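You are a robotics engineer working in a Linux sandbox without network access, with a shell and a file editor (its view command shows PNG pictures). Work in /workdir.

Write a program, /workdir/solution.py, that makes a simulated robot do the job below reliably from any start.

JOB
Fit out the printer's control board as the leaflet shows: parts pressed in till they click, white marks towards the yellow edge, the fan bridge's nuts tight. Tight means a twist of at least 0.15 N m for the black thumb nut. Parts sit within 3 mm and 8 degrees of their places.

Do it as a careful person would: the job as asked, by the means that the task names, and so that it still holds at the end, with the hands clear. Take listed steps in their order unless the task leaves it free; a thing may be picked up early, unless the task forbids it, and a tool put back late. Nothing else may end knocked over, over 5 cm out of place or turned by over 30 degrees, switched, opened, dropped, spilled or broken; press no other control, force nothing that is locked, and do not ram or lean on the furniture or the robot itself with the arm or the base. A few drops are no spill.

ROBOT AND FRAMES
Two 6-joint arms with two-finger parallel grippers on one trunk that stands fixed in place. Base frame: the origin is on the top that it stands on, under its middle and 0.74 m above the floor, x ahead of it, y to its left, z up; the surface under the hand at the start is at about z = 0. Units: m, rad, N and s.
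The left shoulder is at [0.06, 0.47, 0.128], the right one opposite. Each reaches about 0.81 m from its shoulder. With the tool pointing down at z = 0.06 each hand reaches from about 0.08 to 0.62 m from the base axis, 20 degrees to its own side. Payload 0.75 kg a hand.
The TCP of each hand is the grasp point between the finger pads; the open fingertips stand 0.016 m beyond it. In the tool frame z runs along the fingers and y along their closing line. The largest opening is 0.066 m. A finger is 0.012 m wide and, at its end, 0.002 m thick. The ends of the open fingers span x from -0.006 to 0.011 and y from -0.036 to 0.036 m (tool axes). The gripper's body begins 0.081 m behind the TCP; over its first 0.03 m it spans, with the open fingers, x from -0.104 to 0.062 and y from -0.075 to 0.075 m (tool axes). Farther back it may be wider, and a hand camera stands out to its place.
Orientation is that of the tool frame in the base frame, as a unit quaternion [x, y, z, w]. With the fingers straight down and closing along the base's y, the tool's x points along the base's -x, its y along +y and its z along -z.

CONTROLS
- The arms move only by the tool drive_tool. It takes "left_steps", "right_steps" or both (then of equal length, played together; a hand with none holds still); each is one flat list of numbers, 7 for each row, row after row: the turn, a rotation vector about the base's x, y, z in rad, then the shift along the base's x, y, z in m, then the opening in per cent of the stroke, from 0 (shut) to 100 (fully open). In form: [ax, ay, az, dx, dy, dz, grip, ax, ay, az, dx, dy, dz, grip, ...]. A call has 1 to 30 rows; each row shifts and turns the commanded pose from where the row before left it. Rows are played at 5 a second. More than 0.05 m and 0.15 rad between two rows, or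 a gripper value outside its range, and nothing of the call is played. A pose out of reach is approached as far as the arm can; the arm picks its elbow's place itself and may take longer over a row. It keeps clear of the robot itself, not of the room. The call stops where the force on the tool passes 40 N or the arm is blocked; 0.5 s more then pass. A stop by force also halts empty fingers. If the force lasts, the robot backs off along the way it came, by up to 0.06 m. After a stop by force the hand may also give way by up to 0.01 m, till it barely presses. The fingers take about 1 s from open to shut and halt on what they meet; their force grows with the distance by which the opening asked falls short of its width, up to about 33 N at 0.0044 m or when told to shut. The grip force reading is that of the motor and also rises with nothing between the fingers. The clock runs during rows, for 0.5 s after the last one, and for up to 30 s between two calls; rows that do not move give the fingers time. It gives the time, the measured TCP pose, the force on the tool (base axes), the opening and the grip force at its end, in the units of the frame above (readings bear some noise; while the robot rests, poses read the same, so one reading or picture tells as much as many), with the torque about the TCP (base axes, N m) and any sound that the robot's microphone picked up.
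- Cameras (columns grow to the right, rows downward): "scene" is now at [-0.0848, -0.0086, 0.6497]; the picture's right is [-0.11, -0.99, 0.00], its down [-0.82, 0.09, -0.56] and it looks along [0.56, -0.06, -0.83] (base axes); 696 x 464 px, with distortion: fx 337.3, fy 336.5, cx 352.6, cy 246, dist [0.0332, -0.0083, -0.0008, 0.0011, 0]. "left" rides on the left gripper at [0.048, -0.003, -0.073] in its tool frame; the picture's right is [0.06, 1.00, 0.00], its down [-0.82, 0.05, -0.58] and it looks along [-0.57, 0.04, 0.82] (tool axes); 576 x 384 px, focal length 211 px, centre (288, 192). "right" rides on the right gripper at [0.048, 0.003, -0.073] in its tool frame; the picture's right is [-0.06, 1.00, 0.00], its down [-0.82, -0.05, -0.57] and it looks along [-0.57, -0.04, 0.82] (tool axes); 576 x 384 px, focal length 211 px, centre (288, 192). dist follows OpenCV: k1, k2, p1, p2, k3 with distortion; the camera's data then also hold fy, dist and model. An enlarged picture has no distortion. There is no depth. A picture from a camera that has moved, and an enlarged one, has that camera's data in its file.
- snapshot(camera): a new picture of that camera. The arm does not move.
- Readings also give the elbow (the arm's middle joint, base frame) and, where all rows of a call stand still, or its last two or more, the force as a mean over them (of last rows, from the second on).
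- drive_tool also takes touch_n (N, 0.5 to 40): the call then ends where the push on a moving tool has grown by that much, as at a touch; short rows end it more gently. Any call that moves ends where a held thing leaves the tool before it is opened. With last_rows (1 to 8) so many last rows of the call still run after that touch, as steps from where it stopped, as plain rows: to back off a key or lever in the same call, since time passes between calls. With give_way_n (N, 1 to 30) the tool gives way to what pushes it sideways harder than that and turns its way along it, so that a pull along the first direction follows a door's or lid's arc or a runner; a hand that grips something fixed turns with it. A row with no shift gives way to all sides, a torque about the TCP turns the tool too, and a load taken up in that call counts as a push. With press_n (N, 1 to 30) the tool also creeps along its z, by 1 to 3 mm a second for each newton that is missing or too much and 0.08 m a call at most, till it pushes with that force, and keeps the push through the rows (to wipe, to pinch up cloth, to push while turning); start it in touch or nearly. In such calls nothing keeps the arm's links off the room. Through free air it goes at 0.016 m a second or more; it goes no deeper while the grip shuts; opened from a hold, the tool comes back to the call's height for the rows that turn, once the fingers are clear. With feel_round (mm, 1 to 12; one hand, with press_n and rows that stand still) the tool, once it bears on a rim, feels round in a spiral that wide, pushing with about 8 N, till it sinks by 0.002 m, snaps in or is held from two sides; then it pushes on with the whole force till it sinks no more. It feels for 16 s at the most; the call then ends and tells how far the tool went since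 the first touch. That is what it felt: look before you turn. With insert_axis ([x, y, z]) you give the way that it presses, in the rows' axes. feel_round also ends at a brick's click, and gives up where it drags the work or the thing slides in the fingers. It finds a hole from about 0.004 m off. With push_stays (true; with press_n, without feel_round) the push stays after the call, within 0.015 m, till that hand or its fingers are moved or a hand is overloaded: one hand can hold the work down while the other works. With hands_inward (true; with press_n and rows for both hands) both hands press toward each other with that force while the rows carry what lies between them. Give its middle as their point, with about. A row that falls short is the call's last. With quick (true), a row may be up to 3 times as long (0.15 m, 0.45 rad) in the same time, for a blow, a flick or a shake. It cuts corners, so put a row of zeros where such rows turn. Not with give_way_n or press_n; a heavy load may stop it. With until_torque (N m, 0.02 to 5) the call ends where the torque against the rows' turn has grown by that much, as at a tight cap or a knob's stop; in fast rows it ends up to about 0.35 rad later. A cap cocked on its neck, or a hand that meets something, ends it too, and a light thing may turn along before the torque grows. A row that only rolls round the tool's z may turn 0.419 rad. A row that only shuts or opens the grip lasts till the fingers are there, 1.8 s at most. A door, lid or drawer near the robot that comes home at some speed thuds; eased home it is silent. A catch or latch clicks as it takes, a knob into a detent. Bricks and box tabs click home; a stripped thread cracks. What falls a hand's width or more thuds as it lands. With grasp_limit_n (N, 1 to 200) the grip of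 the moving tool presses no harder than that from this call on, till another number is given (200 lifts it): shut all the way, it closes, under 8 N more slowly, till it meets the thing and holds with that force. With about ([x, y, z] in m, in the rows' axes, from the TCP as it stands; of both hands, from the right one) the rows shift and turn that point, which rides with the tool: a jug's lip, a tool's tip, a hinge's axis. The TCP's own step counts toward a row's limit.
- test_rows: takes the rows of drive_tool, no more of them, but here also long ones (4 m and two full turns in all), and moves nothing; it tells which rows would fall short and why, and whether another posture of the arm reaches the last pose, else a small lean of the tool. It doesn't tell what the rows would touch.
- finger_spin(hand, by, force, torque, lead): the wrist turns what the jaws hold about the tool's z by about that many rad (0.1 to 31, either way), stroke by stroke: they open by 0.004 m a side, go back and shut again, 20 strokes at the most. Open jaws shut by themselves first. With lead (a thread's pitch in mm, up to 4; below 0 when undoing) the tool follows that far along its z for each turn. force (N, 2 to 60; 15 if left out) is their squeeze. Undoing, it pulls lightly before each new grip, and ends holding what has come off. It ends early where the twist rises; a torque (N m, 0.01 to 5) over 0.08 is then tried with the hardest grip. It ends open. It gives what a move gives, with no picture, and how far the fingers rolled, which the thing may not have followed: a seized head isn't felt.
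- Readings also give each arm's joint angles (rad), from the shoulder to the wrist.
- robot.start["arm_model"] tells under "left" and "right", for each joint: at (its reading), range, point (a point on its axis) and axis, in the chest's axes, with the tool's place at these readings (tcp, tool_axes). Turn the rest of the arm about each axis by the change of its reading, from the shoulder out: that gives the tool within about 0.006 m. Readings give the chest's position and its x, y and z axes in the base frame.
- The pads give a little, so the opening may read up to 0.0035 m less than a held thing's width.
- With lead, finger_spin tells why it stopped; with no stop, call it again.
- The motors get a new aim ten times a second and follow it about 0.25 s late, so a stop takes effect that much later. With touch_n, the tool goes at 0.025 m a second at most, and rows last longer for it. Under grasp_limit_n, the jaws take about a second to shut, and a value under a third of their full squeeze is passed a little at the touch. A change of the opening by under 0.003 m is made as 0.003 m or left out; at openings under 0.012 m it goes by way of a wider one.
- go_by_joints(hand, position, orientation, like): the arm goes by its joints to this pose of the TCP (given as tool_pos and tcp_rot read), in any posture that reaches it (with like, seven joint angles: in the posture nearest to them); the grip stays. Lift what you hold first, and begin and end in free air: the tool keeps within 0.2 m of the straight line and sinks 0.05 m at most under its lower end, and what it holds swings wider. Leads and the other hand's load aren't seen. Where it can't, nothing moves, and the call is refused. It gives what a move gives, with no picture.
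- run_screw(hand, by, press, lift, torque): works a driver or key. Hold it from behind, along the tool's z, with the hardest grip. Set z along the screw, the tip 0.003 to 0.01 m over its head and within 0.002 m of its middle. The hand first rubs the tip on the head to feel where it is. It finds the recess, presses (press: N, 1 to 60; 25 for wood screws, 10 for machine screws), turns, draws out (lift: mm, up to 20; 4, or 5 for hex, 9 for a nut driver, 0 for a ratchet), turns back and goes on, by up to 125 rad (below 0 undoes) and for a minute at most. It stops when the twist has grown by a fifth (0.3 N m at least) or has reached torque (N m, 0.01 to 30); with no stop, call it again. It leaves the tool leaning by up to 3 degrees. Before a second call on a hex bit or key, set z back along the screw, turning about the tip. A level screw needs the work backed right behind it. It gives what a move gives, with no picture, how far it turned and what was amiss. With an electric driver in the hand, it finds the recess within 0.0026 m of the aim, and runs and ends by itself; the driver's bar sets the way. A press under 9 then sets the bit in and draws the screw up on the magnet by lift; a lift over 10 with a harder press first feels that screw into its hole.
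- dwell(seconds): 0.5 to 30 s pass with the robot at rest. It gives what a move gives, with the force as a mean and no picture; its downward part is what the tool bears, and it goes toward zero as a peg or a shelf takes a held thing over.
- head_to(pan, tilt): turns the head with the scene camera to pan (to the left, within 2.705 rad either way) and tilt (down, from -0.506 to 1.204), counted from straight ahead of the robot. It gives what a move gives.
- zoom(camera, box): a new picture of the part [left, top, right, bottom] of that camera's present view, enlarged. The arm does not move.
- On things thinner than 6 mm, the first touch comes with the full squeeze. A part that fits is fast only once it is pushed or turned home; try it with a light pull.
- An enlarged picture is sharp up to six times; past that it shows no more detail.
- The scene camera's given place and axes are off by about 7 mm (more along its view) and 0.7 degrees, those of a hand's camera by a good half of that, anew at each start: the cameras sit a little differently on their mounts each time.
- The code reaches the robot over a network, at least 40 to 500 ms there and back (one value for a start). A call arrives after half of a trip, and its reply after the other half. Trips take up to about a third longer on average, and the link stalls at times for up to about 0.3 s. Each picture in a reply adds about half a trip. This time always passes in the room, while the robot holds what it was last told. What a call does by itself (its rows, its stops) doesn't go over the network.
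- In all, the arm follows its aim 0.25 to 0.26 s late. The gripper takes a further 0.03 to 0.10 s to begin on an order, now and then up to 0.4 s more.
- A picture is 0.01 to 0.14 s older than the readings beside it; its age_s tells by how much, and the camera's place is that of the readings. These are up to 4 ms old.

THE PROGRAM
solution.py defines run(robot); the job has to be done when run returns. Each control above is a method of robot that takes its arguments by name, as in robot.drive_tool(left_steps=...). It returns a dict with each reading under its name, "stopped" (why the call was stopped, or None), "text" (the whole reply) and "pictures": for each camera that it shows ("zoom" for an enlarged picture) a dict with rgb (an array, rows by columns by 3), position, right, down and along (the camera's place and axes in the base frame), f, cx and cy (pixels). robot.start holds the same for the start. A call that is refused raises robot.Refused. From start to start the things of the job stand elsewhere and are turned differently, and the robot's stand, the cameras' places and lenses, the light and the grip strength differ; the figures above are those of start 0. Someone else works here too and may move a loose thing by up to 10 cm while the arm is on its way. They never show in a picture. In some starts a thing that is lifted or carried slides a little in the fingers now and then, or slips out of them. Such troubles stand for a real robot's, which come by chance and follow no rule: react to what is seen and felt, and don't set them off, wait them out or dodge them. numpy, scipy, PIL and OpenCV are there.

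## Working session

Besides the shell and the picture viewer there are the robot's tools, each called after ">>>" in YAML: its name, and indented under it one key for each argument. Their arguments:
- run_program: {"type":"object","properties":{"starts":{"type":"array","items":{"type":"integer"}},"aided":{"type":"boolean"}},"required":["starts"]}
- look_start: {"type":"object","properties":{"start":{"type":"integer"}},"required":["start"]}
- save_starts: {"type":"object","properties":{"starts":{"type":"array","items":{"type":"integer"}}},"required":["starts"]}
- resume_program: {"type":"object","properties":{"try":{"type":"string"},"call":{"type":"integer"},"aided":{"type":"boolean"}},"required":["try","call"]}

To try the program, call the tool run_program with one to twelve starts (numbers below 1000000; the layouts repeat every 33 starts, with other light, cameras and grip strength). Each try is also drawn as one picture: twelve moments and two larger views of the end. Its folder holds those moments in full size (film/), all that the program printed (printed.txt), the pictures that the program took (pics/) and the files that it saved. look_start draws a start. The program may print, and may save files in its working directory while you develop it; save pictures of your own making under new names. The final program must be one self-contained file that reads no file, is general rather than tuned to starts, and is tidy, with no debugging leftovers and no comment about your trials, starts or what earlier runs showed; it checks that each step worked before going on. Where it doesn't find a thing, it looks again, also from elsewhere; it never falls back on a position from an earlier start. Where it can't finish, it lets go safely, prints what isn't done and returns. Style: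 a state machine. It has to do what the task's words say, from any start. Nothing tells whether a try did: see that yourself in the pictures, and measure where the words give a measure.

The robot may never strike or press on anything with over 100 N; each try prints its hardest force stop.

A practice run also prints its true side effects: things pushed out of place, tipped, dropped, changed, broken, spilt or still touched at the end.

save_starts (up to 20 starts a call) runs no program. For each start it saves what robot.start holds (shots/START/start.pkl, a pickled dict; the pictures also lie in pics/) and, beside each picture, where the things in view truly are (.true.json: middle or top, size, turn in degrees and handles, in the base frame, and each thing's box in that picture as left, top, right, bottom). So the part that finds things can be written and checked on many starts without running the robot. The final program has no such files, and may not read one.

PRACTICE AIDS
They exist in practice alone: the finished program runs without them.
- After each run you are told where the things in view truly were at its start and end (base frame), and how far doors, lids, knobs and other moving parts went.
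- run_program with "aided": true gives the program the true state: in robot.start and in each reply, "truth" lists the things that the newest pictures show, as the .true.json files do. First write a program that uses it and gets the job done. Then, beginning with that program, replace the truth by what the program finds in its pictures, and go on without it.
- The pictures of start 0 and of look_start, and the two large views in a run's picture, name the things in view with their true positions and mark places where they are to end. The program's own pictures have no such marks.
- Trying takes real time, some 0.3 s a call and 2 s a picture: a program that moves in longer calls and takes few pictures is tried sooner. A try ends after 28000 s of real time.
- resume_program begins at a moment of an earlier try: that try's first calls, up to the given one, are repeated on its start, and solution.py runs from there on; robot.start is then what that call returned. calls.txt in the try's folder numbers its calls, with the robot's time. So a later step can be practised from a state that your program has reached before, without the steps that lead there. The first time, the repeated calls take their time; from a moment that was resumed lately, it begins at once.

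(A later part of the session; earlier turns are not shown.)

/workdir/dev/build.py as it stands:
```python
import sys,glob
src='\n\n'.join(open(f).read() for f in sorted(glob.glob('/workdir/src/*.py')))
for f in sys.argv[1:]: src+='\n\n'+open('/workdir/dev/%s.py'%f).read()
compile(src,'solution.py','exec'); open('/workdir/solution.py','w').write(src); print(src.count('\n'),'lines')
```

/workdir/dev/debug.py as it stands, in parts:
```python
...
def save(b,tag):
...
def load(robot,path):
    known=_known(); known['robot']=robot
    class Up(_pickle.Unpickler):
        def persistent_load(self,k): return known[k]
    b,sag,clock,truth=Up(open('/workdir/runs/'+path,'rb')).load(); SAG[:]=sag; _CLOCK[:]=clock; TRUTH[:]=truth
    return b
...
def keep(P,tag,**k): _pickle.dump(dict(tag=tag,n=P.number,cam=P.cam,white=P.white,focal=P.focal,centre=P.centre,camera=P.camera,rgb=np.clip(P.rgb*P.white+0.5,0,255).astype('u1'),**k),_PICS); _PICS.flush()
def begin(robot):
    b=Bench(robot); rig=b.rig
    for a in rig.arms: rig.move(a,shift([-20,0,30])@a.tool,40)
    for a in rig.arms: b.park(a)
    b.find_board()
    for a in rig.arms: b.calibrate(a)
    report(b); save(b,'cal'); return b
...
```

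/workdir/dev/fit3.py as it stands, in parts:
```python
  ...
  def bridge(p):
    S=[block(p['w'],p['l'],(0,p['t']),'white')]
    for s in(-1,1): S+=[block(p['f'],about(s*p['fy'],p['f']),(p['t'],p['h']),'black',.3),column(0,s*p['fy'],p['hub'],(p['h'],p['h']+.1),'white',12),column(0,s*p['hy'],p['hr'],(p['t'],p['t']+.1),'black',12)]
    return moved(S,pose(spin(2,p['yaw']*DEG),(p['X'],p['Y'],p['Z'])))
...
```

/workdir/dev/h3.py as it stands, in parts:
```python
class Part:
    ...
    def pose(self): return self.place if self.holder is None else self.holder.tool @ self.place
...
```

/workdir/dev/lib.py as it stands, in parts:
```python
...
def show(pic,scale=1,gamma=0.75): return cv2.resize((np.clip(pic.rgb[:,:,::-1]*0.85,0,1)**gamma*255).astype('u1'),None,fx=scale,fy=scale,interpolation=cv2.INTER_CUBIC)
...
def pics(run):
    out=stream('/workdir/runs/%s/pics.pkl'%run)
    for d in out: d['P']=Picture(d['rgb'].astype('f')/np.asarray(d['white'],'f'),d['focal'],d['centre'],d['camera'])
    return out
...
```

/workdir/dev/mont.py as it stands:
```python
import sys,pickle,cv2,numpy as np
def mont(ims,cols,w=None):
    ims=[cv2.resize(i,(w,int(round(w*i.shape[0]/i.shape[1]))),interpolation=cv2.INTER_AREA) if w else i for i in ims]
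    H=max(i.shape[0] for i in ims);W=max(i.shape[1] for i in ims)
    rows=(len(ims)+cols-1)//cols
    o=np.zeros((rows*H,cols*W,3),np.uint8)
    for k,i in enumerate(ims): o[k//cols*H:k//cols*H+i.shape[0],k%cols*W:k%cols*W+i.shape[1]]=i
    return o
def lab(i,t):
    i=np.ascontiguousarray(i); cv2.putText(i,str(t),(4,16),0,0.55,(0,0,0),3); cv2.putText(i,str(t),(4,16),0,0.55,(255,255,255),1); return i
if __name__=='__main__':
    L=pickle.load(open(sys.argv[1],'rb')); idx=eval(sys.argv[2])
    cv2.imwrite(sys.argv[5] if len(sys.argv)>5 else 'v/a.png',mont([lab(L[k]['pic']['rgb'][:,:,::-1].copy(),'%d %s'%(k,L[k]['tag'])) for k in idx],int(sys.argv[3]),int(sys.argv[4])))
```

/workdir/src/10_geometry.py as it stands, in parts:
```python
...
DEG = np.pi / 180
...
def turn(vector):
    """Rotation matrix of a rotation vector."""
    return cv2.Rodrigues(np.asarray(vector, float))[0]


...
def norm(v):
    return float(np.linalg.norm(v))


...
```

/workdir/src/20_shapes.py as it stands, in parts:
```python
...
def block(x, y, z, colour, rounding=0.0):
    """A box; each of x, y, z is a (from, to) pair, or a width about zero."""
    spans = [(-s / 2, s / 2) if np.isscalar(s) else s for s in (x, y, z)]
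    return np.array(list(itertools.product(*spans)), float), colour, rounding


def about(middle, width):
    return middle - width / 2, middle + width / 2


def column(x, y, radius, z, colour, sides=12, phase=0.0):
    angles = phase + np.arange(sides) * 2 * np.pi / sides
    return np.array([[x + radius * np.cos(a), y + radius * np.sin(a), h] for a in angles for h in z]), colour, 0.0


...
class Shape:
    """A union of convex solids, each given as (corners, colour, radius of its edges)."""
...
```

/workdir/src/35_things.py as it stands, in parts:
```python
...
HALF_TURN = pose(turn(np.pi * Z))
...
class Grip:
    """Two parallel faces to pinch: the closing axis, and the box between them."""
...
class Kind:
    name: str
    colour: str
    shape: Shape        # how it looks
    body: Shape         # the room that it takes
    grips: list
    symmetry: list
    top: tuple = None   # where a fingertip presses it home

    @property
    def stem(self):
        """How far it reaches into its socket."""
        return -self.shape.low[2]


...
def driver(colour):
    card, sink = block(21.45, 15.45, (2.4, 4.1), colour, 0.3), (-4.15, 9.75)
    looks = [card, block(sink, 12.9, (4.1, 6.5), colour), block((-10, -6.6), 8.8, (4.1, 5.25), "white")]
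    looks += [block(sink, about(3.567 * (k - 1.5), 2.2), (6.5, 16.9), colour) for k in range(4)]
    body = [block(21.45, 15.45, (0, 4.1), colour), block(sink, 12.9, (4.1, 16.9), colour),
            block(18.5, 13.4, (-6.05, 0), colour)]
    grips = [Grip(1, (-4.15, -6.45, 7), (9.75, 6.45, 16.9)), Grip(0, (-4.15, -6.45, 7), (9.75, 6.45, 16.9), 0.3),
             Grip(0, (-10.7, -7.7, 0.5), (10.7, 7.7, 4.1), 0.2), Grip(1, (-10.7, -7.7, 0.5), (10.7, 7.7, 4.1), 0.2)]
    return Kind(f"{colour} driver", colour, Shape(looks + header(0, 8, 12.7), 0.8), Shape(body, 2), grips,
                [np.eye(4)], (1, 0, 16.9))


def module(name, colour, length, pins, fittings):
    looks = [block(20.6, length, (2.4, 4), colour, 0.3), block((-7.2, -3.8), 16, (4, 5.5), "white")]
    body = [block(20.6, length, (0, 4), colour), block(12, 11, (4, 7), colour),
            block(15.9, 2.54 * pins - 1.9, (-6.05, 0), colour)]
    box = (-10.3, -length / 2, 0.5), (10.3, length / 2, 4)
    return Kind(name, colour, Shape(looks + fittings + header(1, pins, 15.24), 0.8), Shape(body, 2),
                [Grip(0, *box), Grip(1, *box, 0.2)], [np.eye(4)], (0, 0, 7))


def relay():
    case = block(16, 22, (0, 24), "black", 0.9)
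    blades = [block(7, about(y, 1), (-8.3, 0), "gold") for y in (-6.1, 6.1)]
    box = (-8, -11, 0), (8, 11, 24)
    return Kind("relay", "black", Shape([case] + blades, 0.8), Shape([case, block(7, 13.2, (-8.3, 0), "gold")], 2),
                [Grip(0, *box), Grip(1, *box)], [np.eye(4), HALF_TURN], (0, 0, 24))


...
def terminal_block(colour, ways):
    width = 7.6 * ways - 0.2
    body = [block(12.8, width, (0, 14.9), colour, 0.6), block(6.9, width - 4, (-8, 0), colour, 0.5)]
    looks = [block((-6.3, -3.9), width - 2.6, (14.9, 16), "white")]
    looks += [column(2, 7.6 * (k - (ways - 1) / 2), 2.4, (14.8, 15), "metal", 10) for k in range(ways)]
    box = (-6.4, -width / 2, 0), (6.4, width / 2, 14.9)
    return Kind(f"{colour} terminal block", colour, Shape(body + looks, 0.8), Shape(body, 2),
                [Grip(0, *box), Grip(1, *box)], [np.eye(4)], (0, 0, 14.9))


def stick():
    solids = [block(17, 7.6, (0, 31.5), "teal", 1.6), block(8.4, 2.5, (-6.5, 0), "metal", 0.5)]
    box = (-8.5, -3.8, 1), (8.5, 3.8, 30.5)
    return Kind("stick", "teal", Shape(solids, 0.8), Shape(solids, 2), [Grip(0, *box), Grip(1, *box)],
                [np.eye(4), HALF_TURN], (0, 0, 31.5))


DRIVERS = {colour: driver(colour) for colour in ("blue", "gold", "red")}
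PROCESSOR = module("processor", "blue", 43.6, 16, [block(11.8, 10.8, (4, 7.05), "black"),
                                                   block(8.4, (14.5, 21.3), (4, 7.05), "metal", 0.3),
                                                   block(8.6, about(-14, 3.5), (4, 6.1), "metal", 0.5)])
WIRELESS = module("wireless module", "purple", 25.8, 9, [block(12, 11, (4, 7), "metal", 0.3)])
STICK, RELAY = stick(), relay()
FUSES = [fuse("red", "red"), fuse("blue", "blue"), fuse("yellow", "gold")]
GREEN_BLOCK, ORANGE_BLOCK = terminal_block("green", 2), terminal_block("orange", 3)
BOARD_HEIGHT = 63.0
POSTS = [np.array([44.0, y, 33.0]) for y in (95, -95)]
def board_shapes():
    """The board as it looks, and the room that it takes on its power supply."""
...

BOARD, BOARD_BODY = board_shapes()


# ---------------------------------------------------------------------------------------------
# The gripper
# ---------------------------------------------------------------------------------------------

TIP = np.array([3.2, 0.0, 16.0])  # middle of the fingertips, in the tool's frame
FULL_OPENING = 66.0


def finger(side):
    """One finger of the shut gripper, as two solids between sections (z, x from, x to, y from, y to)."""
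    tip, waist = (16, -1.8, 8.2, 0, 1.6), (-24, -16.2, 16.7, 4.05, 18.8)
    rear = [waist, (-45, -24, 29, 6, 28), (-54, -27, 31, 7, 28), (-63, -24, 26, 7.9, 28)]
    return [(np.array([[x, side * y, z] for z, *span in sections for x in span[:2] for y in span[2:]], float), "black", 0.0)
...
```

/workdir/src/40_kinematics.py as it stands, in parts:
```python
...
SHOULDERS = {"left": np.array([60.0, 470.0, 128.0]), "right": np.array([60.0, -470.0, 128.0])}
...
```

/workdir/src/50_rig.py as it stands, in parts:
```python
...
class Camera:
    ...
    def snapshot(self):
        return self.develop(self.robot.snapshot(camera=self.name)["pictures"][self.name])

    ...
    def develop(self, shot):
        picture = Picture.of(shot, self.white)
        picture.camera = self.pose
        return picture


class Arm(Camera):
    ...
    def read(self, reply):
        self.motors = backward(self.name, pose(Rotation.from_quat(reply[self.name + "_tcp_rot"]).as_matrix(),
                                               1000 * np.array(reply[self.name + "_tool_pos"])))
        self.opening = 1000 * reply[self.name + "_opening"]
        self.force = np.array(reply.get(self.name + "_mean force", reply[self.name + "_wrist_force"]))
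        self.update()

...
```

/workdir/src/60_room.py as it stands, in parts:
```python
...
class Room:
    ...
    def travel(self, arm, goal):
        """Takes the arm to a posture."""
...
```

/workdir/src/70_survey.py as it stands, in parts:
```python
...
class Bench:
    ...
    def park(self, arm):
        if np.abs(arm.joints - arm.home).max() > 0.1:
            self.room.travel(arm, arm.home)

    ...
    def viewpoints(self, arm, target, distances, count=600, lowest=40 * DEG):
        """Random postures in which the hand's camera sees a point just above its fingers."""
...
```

View /workdir/runs/024_start3/pics/000_scene.png

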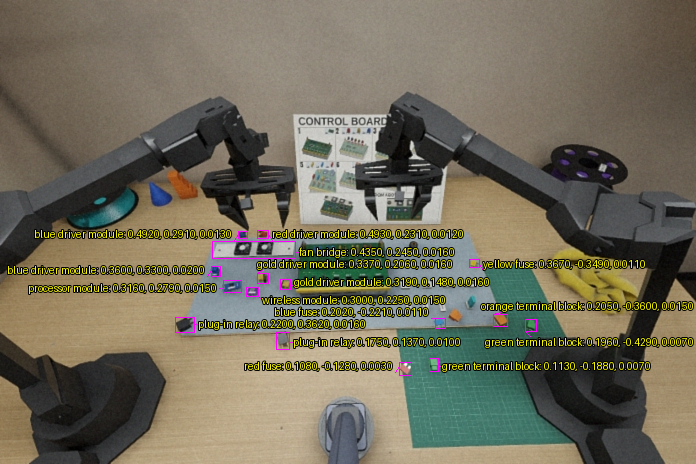

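```bash
cd /workdir; cat > dev/stat.py <<'E'
import json,collections,numpy as np
T=collections.defaultdict(list)
for s in range(33):
    seen={}
    for c in ('scene','left','right'):
        for t in json.load(open(f'shots/{s}/pics/000_{c}.true.json'))['things']:
            seen[(t['name'],tuple(t['centre']))]=t
    for t in seen.values(): T[t['name']].append((s,t))
for n,L in T.items():
    c=np.array([t['centre'] for s,t in L])*1000
    print(n,len(L),'x',c[:,0].min(),c[:,0].max(),'y',c[:,1].min(),c[:,1].max(),'z',c[:,2].min(),c[:,2].max(),'tilts',sorted(collections.Counter(int(round(t.get('tilt',0)/10)*10) for s,t in L).items()))
E
python3 dev/stat.py
```

```text
fan bridge 33 x 385.0 460.0 y 45.0 445.0 z 16.0 16.0 tilts [(0, 33)]
blue driver module 66 x 255.0 506.0 y -22.0 566.0 z 8.0 20.0 tilts [(0, 7), (70, 4), (90, 2), (100, 46), (110, 2), (120, 2), (180, 3)]
gold driver module 66 x 248.0 600.0 y 31.0 441.0 z 8.0 20.0 tilts [(0, 5), (80, 1), (90, 5), (100, 49), (120, 3), (180, 3)]
red driver module 33 x 284.0 505.0 y 0.0 441.0 z 9.0 20.0 tilts [(0, 3), (70, 2), (90, 3), (100, 24), (120, 1)]
processor module 33 x 265.0 524.0 y 105.0 521.0 z 7.0 15.0 tilts [(0, 27), (20, 2), (70, 1), (180, 3)]
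wireless module 33 x 297.0 524.0 y -19.0 483.0 z 7.0 15.0 tilts [(0, 28), (70, 3), (180, 2)]
plug-in relay 66 x 58.0 345.0 y -5.0 594.0 z 8.0 16.0 tilts [(70, 1), (80, 1), (90, 61), (100, 1), (120, 2)]
red fuse 33 x 105.0 371.0 y -553.0 55.0 z 3.0 11.0 tilts [(90, 32), (110, 1)]
blue fuse 33 x 54.0 366.0 y -553.0 -71.0 z 3.0 11.0 tilts [(90, 33)]
yellow fuse 33 x 90.0 370.0 y -623.0 -124.0 z 3.0 11.0 tilts [(90, 32), (140, 1)]
green terminal block 66 x 33.0 370.0 y -573.0 -63.0 z 7.0 15.0 tilts [(70, 1), (90, 65)]
orange terminal block 33 x 55.0 364.0 y -511.0 28.0 z 7.0 15.0 tilts [(90, 30), (110, 1), (130, 1), (180, 1)]
```

```bash
cd /workdir; cat > /tmp/a.py <<'E'
exec(open('/workdir/dev/lib.py').read())
L=pics('014_start0')
ims=[lab(show(L[k]['P']),'%d %s'%(k,L[k]['tag'])) for k in (6,7,8,10,11,12,22,23,24,25,26,27)]
cv2.imwrite('/workdir/v/a.png',mont(ims,4,440))
E
python3 /tmp/a.py; cat dev/fit3.py | head -60; grep -n -i "nut\|bridge" dev/models.py
```

```text
exec(open('/workdir/dev/lib.py').read())
def bundle2(build,par,free,pics,T0s,spacing,rads=(12,8,5,3,2),sd=(0.003,0.5),hid=None):
    Ts=list(T0s)
    for rad in rads:
      for it in range(2):
        m=Shape(build(par),spacing); c=m.middle; dP=[]
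        for nme in free:
            q=dict(par); q[nme]+=0.01; V=np.vstack([v[0] for v in build(q)])
            dP.append((V[m.ends[:,0]]*(1-m.share)+V[m.ends[:,1]]*m.share-m.points)/0.01)
        dP=np.array(dP); rows=[]; Pr=np.diag(1/np.array([sd[0]]*3+[sd[1]]*3)**2)*30
        for i,(pic,T) in enumerate(zip(pics,Ts)):
            M=Matcher.__new__(Matcher); M.picture=pic; M.shape=m; M.hidden=hid[i] if hid else (); M.large=m.radius>60
            s=M.sight(T,1,3000); n,e,g=M.edge_offsets(T,s,rad); J=M.jacobian(T,s.edge,n,c)
            rows.append((J,np.einsum('pnk,nk->np',dP[:,s.index],J[:,3:]),e,np.clip((g-1.5)/5,0,1)*(s.edge_weight/spacing)**2,gap(np.eye(4),inverse(T)@T0s[i],c)))
        xs=[np.zeros(6) for _ in pics]; y=np.zeros(len(free))
        for _ in range(6):
            H=np.eye(len(free))*3; b=np.zeros(len(free)); keep=[]; res=[]
            for (J,K,e,w0,back),x in zip(rows,xs):
                r=e-J@x-K@y; w=w0/(1+(r/(0.2*rad+0.1))**2); res+=list(r[w0>.5])
                A=np.linalg.inv((J.T*w)@J+Pr); B=(J.T*w)@K; ja=(J.T*w)@e+Pr@back
                H+=(K.T*w)@K-B.T@A@B; b+=(K.T*w)@e-B.T@A@ja; keep.append((A,B,ja))
            y=np.linalg.solve(H,b); xs=[A@(ja-B@y) for A,B,ja in keep]
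        Ts=[T@nudge(x,c) for T,x in zip(Ts,xs)]; par=dict(par)
        for nme,v in zip(free,y): par[nme]+=v
    s=np.sqrt(np.diag(np.linalg.inv(H)))
    print('median |res| px %.2f'%np.median(np.abs(res))); print(', '.join('%s=%.2f'%(n,par[n])+('?' if q>0.15 else '') for n,q in zip(free,s)))
    return par,Ts
def moved(S,T): return [(carry(T,c),col,r) for c,col,r in S]
L=pics('014_start0')
def go(idx,build,par,fixed=(),spacing=0.5,rads=(20,12,8,5,3,2),frame_=None):
    P=[L[k]['P'] for k in idx]; T0=[inverse(p.camera)@(L[k]['board'] if frame_ is None else frame_) for p,k in zip(P,idx)]
    par,Ts=bundle2(build,par,[k for k in par if k not in fixed],P,T0,spacing,rads)
    sh=Shape(build(par),spacing*1.5); return [draw(sh,p,T) for p,T in zip(P,Ts)]
ims=[]
if __name__=='__main__':
  def stick(p):
    return moved([block(p['x'],p['y'],(p['z0'],p['z1']),'teal',p['r']),block(p['hx'],p['hy'],(p['m'],p['hz']),'white')],pose(spin(2,p['yaw']*DEG),(p['X'],p['Y'],0)))
  ims+=go(range(1,6),stick,dict(X=-92,Y=-304,yaw=0,x=16,y=7,z0=-44,z1=-16,r=1.5,hx=17,hy=10.5,hz=-45,m=-54),['r'])
  def nut(p):
    return [column(p['X'],p['Y'],p['R'],(p['z0'],p['z1']),'black',40),column(p['X'],p['Y'],p['Rt'],(p['z1'],p['z2']),'black',20),column(p['X'],p['Y'],p['Rb'],(p['z2'],p['z2']+.05),'gold',16),column(p['X'],p['Y'],p['Rh'],(p['z2'],p['z2']+.1),'black',12)]
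  ims+=go(range(10,14),nut,dict(X=377.6,Y=-305.4,R=11,z0=8,z1=21,z2=22,Rt=9.8,Rb=5.6,Rh=3.6),frame_=np.eye(4),rads=(40,30,20,12,8,5,3,2))
  def holders(p):
    S=[block(about(p['aX'],p['ax']),about(p['a%d'%k],p['ay']),(p['m'],p['az']),'white') for k in range(3)]
    return S+[block(about(p['bX'],p['bx']),about(p['b%d'%k],p['by%d'%(k//2)]),(p['m'],p['bz']),'white') for k in range(4)]
  ims+=go([14,15,16,19,20],holders,dict(aX=-92,ax=23,ay=10,a0=-156,a1=-196,a2=-236,az=-47,m=-54,bX=-31,bx=15,by0=19,by1=26,b0=-156,b1=-212,b2=-267,b3=-322,bz=-46),spacing=1,rads=(12,8,5,3,2))[:2]
  def bridge(p):
    S=[block(p['w'],p['l'],(0,p['t']),'white')]
    for s in(-1,1): S+=[block(p['f'],about(s*p['fy'],p['f']),(p['t'],p['h']),'black',.3),column(0,s*p['fy'],p['hub'],(p['h'],p['h']+.1),'white',12),column(0,s*p['hy'],p['hr'],(p['t'],p['t']+.1),'black',12)]
    return moved(S,pose(spin(2,p['yaw']*DEG),(p['X'],p['Y'],p['Z'])))
  ims+=go(range(21,28),bridge,dict(X=385,Y=245,Z=8,yaw=0,w=46,l=216,t=3,f=40,fy=26,h=15,hub=7,hy=95,hr=3.5),spacing=1,frame_=np.eye(4),rads=(10,8,5,3,2))[-3:]
  cv2.imwrite('v/a.png',mont(ims,4,440))
```

View /workdir/v/a.png

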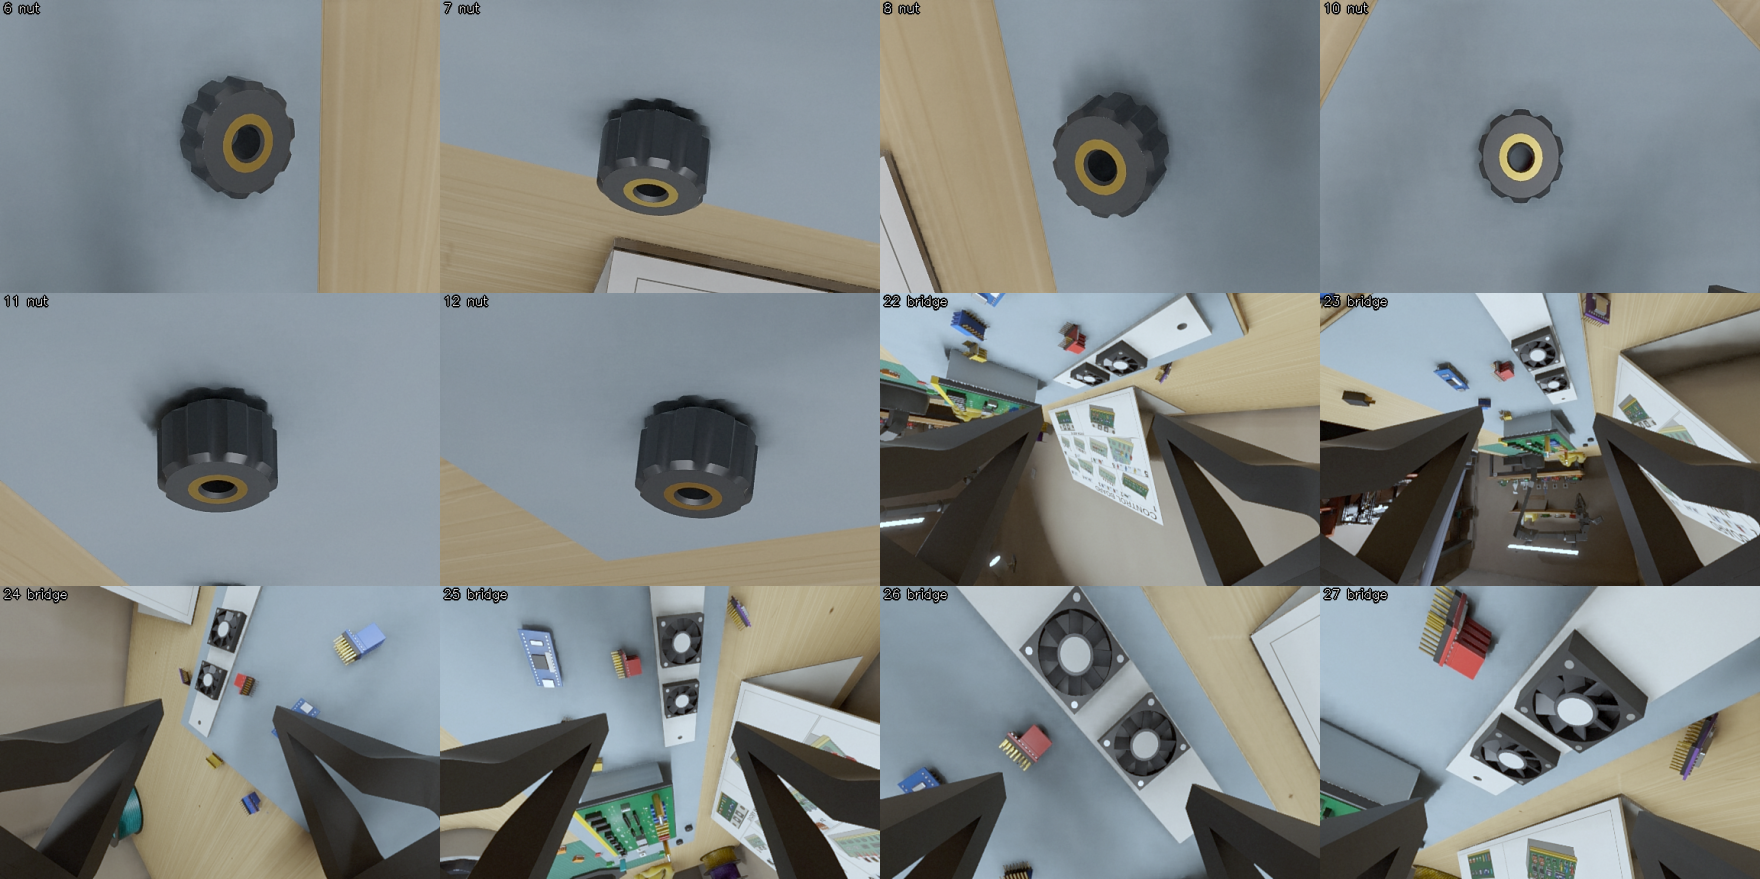

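```bash
cd /workdir; python3 - <<'E'
import re
s=open('src/35_things.py').read()
s=s.replace('''    symmetry: list
    top: tuple = None   # where a fingertip presses it home
''','''    symmetry: list
    top: tuple = None   # where a fingertip presses it home
    flip: np.ndarray = None  # a turn after which it looks nearly, but not quite, the same
''')
s=s.replace('''                [np.eye(4)], (1, 0, 16.9))''','''                [np.eye(4)], (1, 0, 16.9), HALF_TURN)''')
s=s.replace('''[Grip(0, *box), Grip(1, *box, 0.2)], [np.eye(4)], (0, 0, 7))''','''[Grip(0, *box, 0.2), Grip(1, *box)], [np.eye(4)], (0, 0, 7), HALF_TURN)''')
s=s.replace('''[Grip(0, *box), Grip(1, *box)], [np.eye(4)], (0, 0, 14.9))''','''[Grip(0, *box), Grip(1, *box)], [np.eye(4)], (0, 0, 14.9), HALF_TURN)''')
s=s.replace('''DRIVERS = {colour''','''def bridge():
    solids = [block(46, 216, (0, 4), "white")] + [block(40, about(y, 40), (4, 14), "black", 0.3) for y in (-30, 30)]
    marks = [column(0, y, 8, (14, 14.1), "white") for y in (-30, 30)] + [column(0, y, 3.3, (4, 4.1), "metal") for y in (-95, 95)]
    return Kind("fan bridge", "black", Shape(solids + marks, 1.5), Shape(solids, 4), [Grip(0, (-23, -7, 0), (23, 7, 4))],
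                [np.eye(4), HALF_TURN])


def thumb_nut():
    section = [(x, y, z) for y in (-2.3, 2.3) for z, reach in ((0, 11.8), (12.6, 11.8), (14, 10.2)) for x in (-reach, reach)]
    ribs = [(np.array(section) @ turn(k * np.pi / 5 * Z).T, "black", 0.0) for k in range(5)]
    rings = [column(0, 0, 10.5, (0, 14), "black", 20), column(0, 0, 6, (-0.05, 14.05), "gold", 20), column(0, 0, 3.9, (-0.1, 14.1), "black", 10)]
    return Kind("thumb nut", "black", Shape(ribs + rings, 1.0), Shape([column(0, 0, 11.9, (0, 14), "black", 20)], 3),
                [Grip(1, (-4, -11.9, 0), (4, 11.9, 12.6)), Grip(2, (-9, -9, 0), (9, 9, 14), 0.3)],
                [pose(turn(k * np.pi / 5 * Z)) for k in range(10)], flip=pose(turn(np.pi * X), 14 * Z))


DRIVERS = {colour''')
s=s.replace("STICK, RELAY = stick(), relay()","STICK, RELAY, BRIDGE, NUT = stick(), relay(), bridge(), thumb_nut()")
s=s.replace('''BOARD, BOARD_BODY = board_shapes()
''','''BOARD, BOARD_BODY = board_shapes()
MAT = Shape([block((-143, 141), 732, (-BOARD_HEIGHT, 8 - BOARD_HEIGHT), "white")], 3)
HOLDERS = Shape([block(about(-91.8, 25.5), about(y, 12.3), (-55, -49), "white") for y in (-156, -196, -236)]
                + [block(about(-31.5, 18.4), about(y, width), (-55, -47.3), "white")
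                   for y, width in ((-156, 22.5), (-211, 22.5), (-266, 30.4), (-321, 30.4))]
                + [block(about(-90, 19.6), about(-301, 13.7), (-55, -48.5), "white")], 3)

# What goes where, in the leaflet's order.
PLAN = ([(DRIVERS[colour], (44, y, 8.34)) for colour, y in zip(("blue", "blue", "gold", "gold", "red"), range(64, -65, -32))]
        + [(PROCESSOR, (0, 48, 7.91)), (WIRELESS, (0, -3, 7.91))]
        + [(STICK, (0, 92, 8.64)), (RELAY, (0, -44, 9.67)), (RELAY, (0, -81, 9.67))]
        + [(kind, (-44, y, 8.59)) for kind, y in zip(FUSES, (90, 68, 46))]
        + [(kind, (-44, y, 9.13)) for kind, y in ((GREEN_BLOCK, 16), (GREEN_BLOCK, -13), (ORANGE_BLOCK, -47), (ORANGE_BLOCK, -84))]
        + [(BRIDGE, (44, 0, 33))] + [(NUT, post + 4 * Z) for post in POSTS])
''')
open('src/35_things.py','w').write(s)
E
cat > dev/x5.py <<'E'
def run(robot):
    b=begin(robot); sc=b.rig.scene
    P=sc.snapshot(); keep(P,'overview',board=b.board,arms=[a.joints for a in b.rig.arms])
    for u in (2,232,462):
        for v in (155,309):
            P=sc.develop(robot.zoom(camera='scene',box=[u,v,u+231,v+154])['pictures']['zoom']); keep(P,'tile',board=b.board)
    for a in b.rig.arms:
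        s=np.sign(SHOULDERS[a.name][1])
        for t in ((400,s*250,10),(130,s*620,10)):
            ps=b.viewpoints(a,np.array(t,float),(230,300),1500,60*DEG)
            b.room.travel(a,ps[np.argmin(np.abs(ps-a.joints).max(1))])
            P=a.snapshot(); keep(P,'hand',board=b.board,arms=[a.joints for a in b.rig.arms],tool=a.tool,opening=a.opening)
        b.park(a)
    save(b,'end')
E
python3 dev/build.py debug x5; cat > /tmp/b.py <<'E'
import json,numpy as np,itertools
D=[]
for s in range(33):
    seen={}
    for c in ('scene','left','right'):
        for t in json.load(open(f'shots/{s}/pics/000_{c}.true.json'))['things']: seen[(t['name'],tuple(t['centre']))]=t
    L=list(seen.values())
    for a,b in itertools.combinations(L,2):
        d=np.linalg.norm(np.array(a['centre'][:2])-b['centre'][:2])*1000
        if d<42: print(s,a['name'],b['name'],round(d))
    for t in L:
        c=np.array(t['centre'])*1000; d=np.hypot(c[0]-60,abs(c[1])-470)
        if d<135 or c[0]>560 or abs(c[1])>590 or np.hypot(c[0]+15,c[1])<130: print('   odd',s,t['name'],c,round(d),t['tilt'])
E
python3 /tmp/b.py
```

```text
1471 lines
1 gold driver module wireless module 40
3 gold driver module wireless module 42
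4 blue driver module wireless module 40
4 blue fuse yellow fuse 40
   odd 4 gold driver module [600. 199.  12.] 604 180
   odd 10 yellow fuse [ 370. -623.    3.] 346 90
11 blue driver module gold driver module 37
   odd 14 plug-in relay [141. 594.   8.] 148 90
   odd 14 green terminal block [  57. -106.    7.] 364 90
16 blue driver module gold driver module 41
16 blue driver module gold driver module 38
   odd 16 plug-in relay [ 83. 337.   8.] 135 90
17 gold driver module processor module 41
19 red fuse blue fuse 41
   odd 20 green terminal block [ 194. -483.    7.] 135 90
21 gold driver module gold driver module 39
   odd 22 green terminal block [ 182. -454.    7.] 123 90
   odd 23 plug-in relay [107.  27.   8.] 445 90
24 gold driver module red driver module 32
24 red fuse yellow fuse 32
27 red driver module wireless module 35
29 blue driver module wireless module 38
29 red fuse green terminal block 35
```

>>> run_program:
  starts: [1,2,3,4,6,7,8,9]

```text
start 1: the program ran to its end; ended at 102 s after 60 calls; force stops 0; side effects: none; picture: runs/025_start1/film.png
truly, at the start (base frame, m): fan bridge middle [0.453, 0.27, 0.016], turned 110.0 degrees; blue driver module middle [0.374, 0.331, 0.008], turned -167.0 degrees; blue driver module middle [0.283, 0.372, 0.012], turned 160.0 degrees; gold driver module middle [0.34, 0.174, 0.016], turned 57.0 degrees; gold driver module middle [0.32, 0.125, 0.016], turned 7.0 degrees; red driver module middle [0.36, 0.1, 0.02], turned -90.0 degrees; processor module middle [0.314, 0.24, 0.015], turned 77.0 degrees; wireless module middle [0.3, 0.175, 0.015], turned -90.0 degrees; plug-in relay middle [0.103, 0.311, 0.008], turned 54.0 degrees; plug-in relay middle [0.216, 0.197, 0.016], turned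 -122.0 degrees; red fuse middle [0.31, -0.229, 0.011], turned 153.0 degrees; blue fuse middle [0.203, -0.21, 0.011], turned 173.0 degrees; yellow fuse middle [0.343, -0.182, 0.011], turned -26.0 degrees; green terminal block middle [0.365, -0.353, 0.015], turned -115.0 degrees; green terminal block middle [0.064, -0.33, 0.007], turned 179.0 degrees; orange terminal block middle [0.144, -0.23, 0.007], turned 180.0 degrees
truly, at the end (base frame, m): fan bridge middle [0.453, 0.27, 0.016], turned 110.0 degrees; blue driver module middle [0.374, 0.331, 0.008], turned -167.0 degrees; blue driver module middle [0.283, 0.372, 0.012], turned 160.0 degrees; gold driver module middle [0.34, 0.174, 0.016], turned 57.0 degrees; gold driver module middle [0.32, 0.125, 0.016], turned 7.0 degrees; red driver module middle [0.36, 0.1, 0.02], turned -90.0 degrees; processor module middle [0.314, 0.24, 0.015], turned 77.0 degrees; wireless module middle [0.3, 0.175, 0.015], turned -90.0 degrees; plug-in relay middle [0.103, 0.311, 0.008], turned 54.0 degrees; plug-in relay middle [0.216, 0.197, 0.016], turned -122.0 degrees; red fuse middle [0.31, -0.229, 0.011], turned 153.0 degrees; blue fuse middle [0.203, -0.21, 0.011], turned 173.0 degrees; yellow fuse middle [0.343, -0.182, 0.011], turned -26.0 degrees; green terminal block middle [0.365, -0.353, 0.015], turned -115.0 degrees; green terminal block middle [0.064, -0.33, 0.007], turned 179.0 degrees; orange terminal block middle [0.144, -0.23, 0.007], turned 180.0 degrees

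start 2: the program ran to its end; ended at 98 s after 59 calls; force stops 0; side effects: none; picture: runs/025_start2/film.png
truly, at the start (base frame, m): fan bridge middle [0.447, 0.279, 0.016], turned -92.0 degrees; blue driver module middle [0.317, 0.177, 0.016], turned -147.0 degrees; blue driver module middle [0.298, 0.131, 0.016], turned 3.0 degrees; gold driver module middle [0.36, 0.24, 0.02], turned -90.0 degrees; gold driver module middle [0.339, 0.297, 0.016], turned -44.0 degrees; red driver module middle [0.294, 0.239, 0.016], turned 87.0 degrees; processor module middle [0.36, 0.348, 0.015], turned 102.0 degrees; wireless module middle [0.3, 0.363, 0.015], turned 42.0 degrees; plug-in relay middle [0.229, 0.365, 0.016], turned 83.0 degrees; plug-in relay middle [0.109, 0.226, 0.008], turned 176.0 degrees; red fuse middle [0.337, -0.451, 0.003], turned -105.0 degrees; blue fuse middle [0.333, -0.326, 0.011], turned -152.0 degrees; yellow fuse middle [0.122, -0.226, 0.003], turned 161.0 degrees; green terminal block middle [0.091, -0.163, 0.007], turned -84.0 degrees; green terminal block middle [0.271, -0.2, 0.015], turned 33.0 degrees; orange terminal block middle [0.215, -0.227, 0.015], turned -75.0 degrees
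truly, at the end (base frame, m): fan bridge middle [0.447, 0.279, 0.016], turned -92.0 degrees; blue driver module middle [0.317, 0.177, 0.016], turned -147.0 degrees; blue driver module middle [0.298, 0.131, 0.016], turned 3.0 degrees; gold driver module middle [0.36, 0.24, 0.02], turned -90.0 degrees; gold driver module middle [0.339, 0.297, 0.016], turned -44.0 degrees; red driver module middle [0.294, 0.239, 0.016], turned 87.0 degrees; processor module middle [0.36, 0.348, 0.015], turned 102.0 degrees; wireless module middle [0.3, 0.363, 0.015], turned 42.0 degrees; plug-in relay middle [0.229, 0.365, 0.016], turned 83.0 degrees; plug-in relay middle [0.109, 0.226, 0.008], turned 176.0 degrees; red fuse middle [0.337, -0.451, 0.003], turned -105.0 degrees; blue fuse middle [0.333, -0.326, 0.011], turned -152.0 degrees; yellow fuse middle [0.122, -0.226, 0.003], turned 161.0 degrees; green terminal block middle [0.091, -0.163, 0.007], turned -84.0 degrees; green terminal block middle [0.271, -0.2, 0.015], turned 33.0 degrees; orange terminal block middle [0.215, -0.227, 0.015], turned -75.0 degrees

start 3: the program ran to its end; ended at 112 s after 61 calls; force stops 0; side effects: none; picture: runs/025_start3/film.png
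truly, at the start (base frame, m): fan bridge middle [0.435, 0.245, 0.016], turned -90.0 degrees; blue driver module middle [0.36, 0.33, 0.02], turned -90.0 degrees; blue driver module middle [0.492, 0.291, 0.013], turned -3.0 degrees; gold driver module middle [0.319, 0.148, 0.016], turned -100.0 degrees; gold driver module middle [0.337, 0.206, 0.016], turned 99.0 degrees; red driver module middle [0.493, 0.231, 0.012], turned -11.0 degrees; processor module middle [0.316, 0.279, 0.015], turned -76.0 degrees; wireless module middle [0.3, 0.225, 0.015], turned -90.0 degrees; plug-in relay middle [0.22, 0.362, 0.016], turned -146.0 degrees; plug-in relay middle [0.175, 0.137, 0.01], turned 112.0 degrees; red fuse middle [0.108, -0.128, 0.003], turned -43.0 degrees; blue fuse middle [0.202, -0.221, 0.011], turned -170.0 degrees; yellow fuse middle [0.367, -0.349, 0.011], turned -118.0 degrees; green terminal block middle [0.196, -0.429, 0.007], turned -121.0 degrees; green terminal block middle [0.113, -0.188, 0.007], turned 88.0 degrees; orange terminal block middle [0.205, -0.36, 0.015], turned -163.0 degrees
truly, at the end (base frame, m): fan bridge middle [0.435, 0.245, 0.016], turned -90.0 degrees; blue driver module middle [0.36, 0.33, 0.02], turned -90.0 degrees; blue driver module middle [0.492, 0.291, 0.013], turned -3.0 degrees; gold driver module middle [0.319, 0.148, 0.016], turned -100.0 degrees; gold driver module middle [0.337, 0.206, 0.016], turned 99.0 degrees; red driver module middle [0.493, 0.231, 0.012], turned -11.0 degrees; processor module middle [0.316, 0.279, 0.015], turned -76.0 degrees; wireless module middle [0.3, 0.225, 0.015], turned -90.0 degrees; plug-in relay middle [0.22, 0.362, 0.016], turned -146.0 degrees; plug-in relay middle [0.175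, 0.137, 0.01], turned 112.0 degrees; red fuse middle [0.108, -0.128, 0.003], turned -43.0 degrees; blue fuse middle [0.202, -0.221, 0.011], turned -170.0 degrees; yellow fuse middle [0.367, -0.349, 0.011], turned -118.0 degrees; green terminal block middle [0.196, -0.429, 0.007], turned -121.0 degrees; green terminal block middle [0.113, -0.188, 0.007], turned 88.0 degrees; orange terminal block middle [0.205, -0.36, 0.015], turned -163.0 degrees

start 4: the program ran to its end; ended at 120 s after 61 calls; force stops 0; side effects: none; picture: runs/025_start4/film.png
truly, at the start (base frame, m): fan bridge middle [0.415, 0.232, 0.016], turned -86.0 degrees; blue driver module middle [0.339, 0.095, 0.016], turned 20.0 degrees; blue driver module middle [0.36, 0.235, 0.02], turned -90.0 degrees; gold driver module middle [0.6, 0.199, 0.012], turned 78.0 degrees; gold driver module middle [0.484, 0.233, 0.015], turned -13.0 degrees; red driver module middle [0.301, 0.137, 0.016], turned 113.0 degrees; processor module middle [0.484, 0.29, 0.015], turned -121.0 degrees; wireless module middle [0.338, 0.201, 0.015], turned 97.0 degrees; plug-in relay middle [0.192, 0.334, 0.012], turned -97.0 degrees; plug-in relay middle [0.197, 0.204, 0.016], turned 142.0 degrees; red fuse middle [0.355, -0.334, 0.011], turned 26.0 degrees; blue fuse middle [0.215, -0.339, 0.011], turned 143.0 degrees; yellow fuse middle [0.203, -0.301, 0.011], turned 112.0 degrees; green terminal block middle [0.354, -0.428, 0.01], turned 135.0 degrees; green terminal block middle [0.098, -0.259, 0.007], turned 7.0 degrees; orange terminal block middle [0.287, -0.226, 0.015], turned -62.0 degrees
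truly, at the end (base frame, m): fan bridge middle [0.415, 0.232, 0.016], turned -86.0 degrees; blue driver module middle [0.339, 0.095, 0.016], turned 20.0 degrees; blue driver module middle [0.36, 0.235, 0.02], turned -90.0 degrees; gold driver module middle [0.6, 0.199, 0.012], turned 78.0 degrees; gold driver module middle [0.484, 0.233, 0.015], turned -13.0 degrees; red driver module middle [0.301, 0.137, 0.016], turned 113.0 degrees; processor module middle [0.484, 0.29, 0.015], turned -121.0 degrees; wireless module middle [0.338, 0.201, 0.015], turned 97.0 degrees; plug-in relay middle [0.192, 0.334, 0.012], turned -97.0 degrees; plug-in relay middle [0.197, 0.204, 0.016], turned 142.0 degrees; red fuse middle [0.355, -0.334, 0.011], turned 26.0 degrees; blue fuse middle [0.215, -0.339, 0.011], turned 143.0 degrees; yellow fuse middle [0.203, -0.301, 0.011], turned 112.0 degrees; green terminal block middle [0.354, -0.428, 0.01], turned 135.0 degrees; green terminal block middle [0.098, -0.259, 0.007], turned 7.0 degrees; orange terminal block middle [0.287, -0.226, 0.015], turned -62.0 degrees

start 6: the program crashed; ended at 1 s after 1 calls; force stops 0; side effects: none; picture: runs/025_start6/film.png
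truly, at the start (base frame, m): fan bridge middle [0.41, 0.293, 0.016], turned 92.0 degrees; blue driver module middle [0.503, 0.275, 0.011], turned -7.0 degrees; blue driver module middle [0.343, 0.189, 0.016], turned -154.0 degrees; gold driver module middle [0.349, 0.362, 0.016], turned -77.0 degrees; gold driver module middle [0.499, 0.324, 0.008], turned -72.0 degrees; red driver module middle [0.295, 0.148, 0.016], turned 73.0 degrees; processor module middle [0.302, 0.362, 0.015], turned -76.0 degrees; wireless module middle [0.304, 0.274, 0.015], turned -75.0 degrees; plug-in relay middle [0.227, 0.36, 0.016], turned -156.0 degrees; plug-in relay middle [0.222, 0.145, 0.016], turned -52.0 degrees; red fuse middle [0.235, -0.391, 0.003], turned -70.0 degrees; blue fuse middle [0.154, -0.221, 0.003], turned 48.0 degrees; yellow fuse middle [0.295, -0.124, 0.011], turned 170.0 degrees; green terminal block middle [0.179, -0.368, 0.007], turned 132.0 degrees; green terminal block middle [0.178, -0.137, 0.007], turned 156.0 degrees; orange terminal block middle [0.331, -0.431, 0.007], turned 28.0 degrees
truly, at the end (base frame, m): fan bridge middle [0.41, 0.293, 0.016], turned 92.0 degrees; blue driver module middle [0.503, 0.275, 0.011], turned -7.0 degrees; blue driver module middle [0.343, 0.189, 0.016], turned -154.0 degrees; gold driver module middle [0.349, 0.362, 0.016], turned -77.0 degrees; gold driver module middle [0.499, 0.324, 0.008], turned -72.0 degrees; red driver module middle [0.295, 0.148, 0.016], turned 73.0 degrees; processor module middle [0.302, 0.362, 0.015], turned -76.0 degrees; wireless module middle [0.304, 0.274, 0.015], turned -75.0 degrees; plug-in relay middle [0.227, 0.36, 0.016], turned -156.0 degrees; plug-in relay middle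 [0.222, 0.145, 0.016], turned -52.0 degrees; red fuse middle [0.235, -0.391, 0.003], turned -70.0 degrees; blue fuse middle [0.154, -0.221, 0.003], turned 48.0 degrees; yellow fuse middle [0.295, -0.124, 0.011], turned 170.0 degrees; green terminal block middle [0.179, -0.368, 0.007], turned 132.0 degrees; green terminal block middle [0.178, -0.137, 0.007], turned 156.0 degrees; orange terminal block middle [0.331, -0.431, 0.007], turned 28.0 degrees
Traceback (most recent call last):
  File "solution.py", line 1459, in run
    b=begin(robot); sc=b.rig.scene
  File "solution.py", line 1447, in begin
    for a in rig.arms: rig.move(a,shift([-20,0,30])@a.tool,40)
                       ~~~~~~~~^^^^^^^^^^^^^^^^^^^^^^^^^^^^^^^
  File "solution.py", line 1050, in move
    raise Trouble("a pose is out of reach")
<run_path>.Trouble: a pose is out of reach

start 7: the program ran to its end; ended at 129 s after 59 calls; force stops 0; side effects: none; picture: runs/025_start7/film.png
truly, at the start (base frame, m): fan bridge middle [0.435, 0.245, 0.016], turned -90.0 degrees; blue driver module middle [0.316, 0.282, 0.016], turned -13.0 degrees; blue driver module middle [0.318, 0.162, 0.016], turned -153.0 degrees; gold driver module middle [0.305, 0.345, 0.016], turned 147.0 degrees; gold driver module middle [0.379, 0.225, 0.016], turned 99.0 degrees; red driver module middle [0.366, 0.387, 0.011], turned 78.0 degrees; processor module middle [0.363, 0.291, 0.015], turned -18.0 degrees; wireless module middle [0.3, 0.225, 0.015], turned -90.0 degrees; plug-in relay middle [0.223, 0.389, 0.011], turned -36.0 degrees; plug-in relay middle [0.217, 0.212, 0.016], turned -85.0 degrees; red fuse middle [0.256, -0.43, 0.003], turned 133.0 degrees; blue fuse middle [0.334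, -0.277, 0.011], turned 153.0 degrees; yellow fuse middle [0.277, -0.244, 0.011], turned 86.0 degrees; green terminal block middle [0.167, -0.266, 0.007], turned -128.0 degrees; green terminal block middle [0.204, -0.139, 0.015], turned -62.0 degrees; orange terminal block middle [0.346, -0.355, 0.015], turned 114.0 degrees
truly, at the end (base frame, m): fan bridge middle [0.435, 0.245, 0.016], turned -90.0 degrees; blue driver module middle [0.316, 0.282, 0.016], turned -13.0 degrees; blue driver module middle [0.318, 0.162, 0.016], turned -153.0 degrees; gold driver module middle [0.305, 0.345, 0.016], turned 147.0 degrees; gold driver module middle [0.379, 0.225, 0.016], turned 99.0 degrees; red driver module middle [0.366, 0.387, 0.011], turned 78.0 degrees; processor module middle [0.363, 0.291, 0.015], turned -18.0 degrees; wireless module middle [0.3, 0.225, 0.015], turned -90.0 degrees; plug-in relay middle [0.223, 0.389, 0.011], turned -36.0 degrees; plug-in relay middle [0.217, 0.212, 0.016], turned -85.0 degrees; red fuse middle [0.256, -0.43, 0.003], turned 133.0 degrees; blue fuse middle [0.334, -0.277, 0.011], turned 153.0 degrees; yellow fuse middle [0.277, -0.244, 0.011], turned 86.0 degrees; green terminal block middle [0.167, -0.266, 0.007], turned -128.0 degrees; green terminal block middle [0.204, -0.139, 0.015], turned -62.0 degrees; orange terminal block middle [0.346, -0.355, 0.015], turned 114.0 degrees

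start 8: the program ran to its end; ended at 105 s after 60 calls; force stops 0; side effects: none; picture: runs/025_start8/film.png
truly, at the start (base frame, m): fan bridge middle [0.435, 0.245, 0.016], turned -90.0 degrees; blue driver module middle [0.335, 0.136, 0.016], turned -168.0 degrees; blue driver module middle [0.427, 0.382, 0.011], turned 98.0 degrees; gold driver module middle [0.302, 0.381, 0.011], turned 90.0 degrees; gold driver module middle [0.307, 0.176, 0.016], turned -178.0 degrees; red driver module middle [0.303, 0.219, 0.016], turned 159.0 degrees; processor module middle [0.359, 0.21, 0.015], turned -141.0 degrees; wireless module middle [0.351, 0.381, 0.009], turned -169.0 degrees; plug-in relay middle [0.138, 0.324, 0.008], turned -159.0 degrees; plug-in relay middle [0.142, 0.157, 0.008], turned -95.0 degrees; red fuse middle [0.307, -0.134, 0.011], turned -6.0 degrees; blue fuse middle [0.135, -0.299, 0.003], turned -21.0 degrees; yellow fuse middle [0.182, -0.274, 0.003], turned 118.0 degrees; green terminal block middle [0.364, -0.269, 0.015], turned -75.0 degrees; green terminal block middle [0.209, -0.385, 0.008], turned -130.0 degrees; orange terminal block middle [0.084, -0.206, 0.007], turned 135.0 degrees
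truly, at the end (base frame, m): fan bridge middle [0.435, 0.245, 0.016], turned -90.0 degrees; blue driver module middle [0.335, 0.136, 0.016], turned -168.0 degrees; blue driver module middle [0.427, 0.382, 0.011], turned 98.0 degrees; gold driver module middle [0.302, 0.381, 0.011], turned 90.0 degrees; gold driver module middle [0.307, 0.176, 0.016], turned -178.0 degrees; red driver module middle [0.303, 0.219, 0.016], turned 159.0 degrees; processor module middle [0.359, 0.21, 0.015], turned -141.0 degrees; wireless module middle [0.351, 0.381, 0.009], turned -169.0 degrees; plug-in relay middle [0.138, 0.324, 0.008], turned -159.0 degrees; plug-in relay middle [0.142, 0.157, 0.008], turned -95.0 degrees; red fuse middle [0.307, -0.134, 0.011], turned -6.0 degrees; blue fuse middle [0.135, -0.299, 0.003], turned -21.0 degrees; yellow fuse middle [0.182, -0.274, 0.003], turned 118.0 degrees; green terminal block middle [0.364, -0.269, 0.015], turned -75.0 degrees; green terminal block middle [0.209, -0.385, 0.008], turned -130.0 degrees; orange terminal block middle [0.084, -0.206, 0.007], turned 135.0 degrees

start 9: the program ran to its end; ended at 122 s after 59 calls; force stops 0; side effects: none; picture: runs/025_start9/film.png
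truly, at the start (base frame, m): fan bridge middle [0.435, 0.245, 0.016], turned -90.0 degrees; blue driver module middle [0.36, 0.33, 0.02], turned -90.0 degrees; blue driver module middle [0.358, 0.236, 0.016], turned -6.0 degrees; gold driver module middle [0.426, 0.386, 0.012], turned 6.0 degrees; gold driver module middle [0.326, 0.193, 0.016], turned 126.0 degrees; red driver module middle [0.345, 0.138, 0.016], turned -22.0 degrees; processor module middle [0.3, 0.305, 0.015], turned -90.0 degrees; wireless module middle [0.5, 0.252, 0.012], turned -176.0 degrees; plug-in relay middle [0.271, 0.392, 0.011], turned 87.0 degrees; plug-in relay middle [0.118, 0.146, 0.008], turned -33.0 degrees; red fuse middle [0.321, -0.41, 0.003], turned -15.0 degrees; blue fuse middle [0.225, -0.324, 0.011], turned -115.0 degrees; yellow fuse middle [0.102, -0.303, 0.003], turned -47.0 degrees; green terminal block middle [0.136, -0.142, 0.007], turned 162.0 degrees; green terminal block middle [0.31, -0.459, 0.007], turned -64.0 degrees; orange terminal block middle [0.341, -0.171, 0.015], turned -110.0 degrees
truly, at the end (base frame, m): fan bridge middle [0.435, 0.245, 0.016], turned -90.0 degrees; blue driver module middle [0.36, 0.33, 0.02], turned -90.0 degrees; blue driver module middle [0.358, 0.236, 0.016], turned -6.0 degrees; gold driver module middle [0.426, 0.386, 0.012], turned 6.0 degrees; gold driver module middle [0.326, 0.193, 0.016], turned 126.0 degrees; red driver module middle [0.345, 0.138, 0.016], turned -22.0 degrees; processor module middle [0.3, 0.305, 0.015], turned -90.0 degrees; wireless module middle [0.5, 0.252, 0.012], turned -176.0 degrees; plug-in relay middle [0.271, 0.392, 0.011], turned 87.0 degrees; plug-in relay middle [0.118, 0.146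, 0.008], turned -33.0 degrees; red fuse middle [0.321, -0.41, 0.003], turned -15.0 degrees; blue fuse middle [0.225, -0.324, 0.011], turned -115.0 degrees; yellow fuse middle [0.102, -0.303, 0.003], turned -47.0 degrees; green terminal block middle [0.136, -0.142, 0.007], turned 162.0 degrees; green terminal block middle [0.31, -0.459, 0.007], turned -64.0 degrees; orange terminal block middle [0.341, -0.171, 0.015], turned -110.0 degrees
```

```bash
cd /workdir; cat > /tmp/a.py <<'E'
exec(open('/workdir/dev/lib.py').read())
ims=[]
for s in (1,2,4,7,8,9):
    L=pics('025_start%d'%s); ims.append(lab(show(L[0]['P']),s))
cv2.imwrite('/workdir/v/a.png',mont(ims,3,640))
L=pics('025_start4')
cv2.imwrite('/workdir/v/b.png',mont([lab(show(L[k]['P']),k) for k in (1,3,5,2,4,6,7,8,10)],3,600))
E
python3 /tmp/a.py
```

```text
(no output)
```

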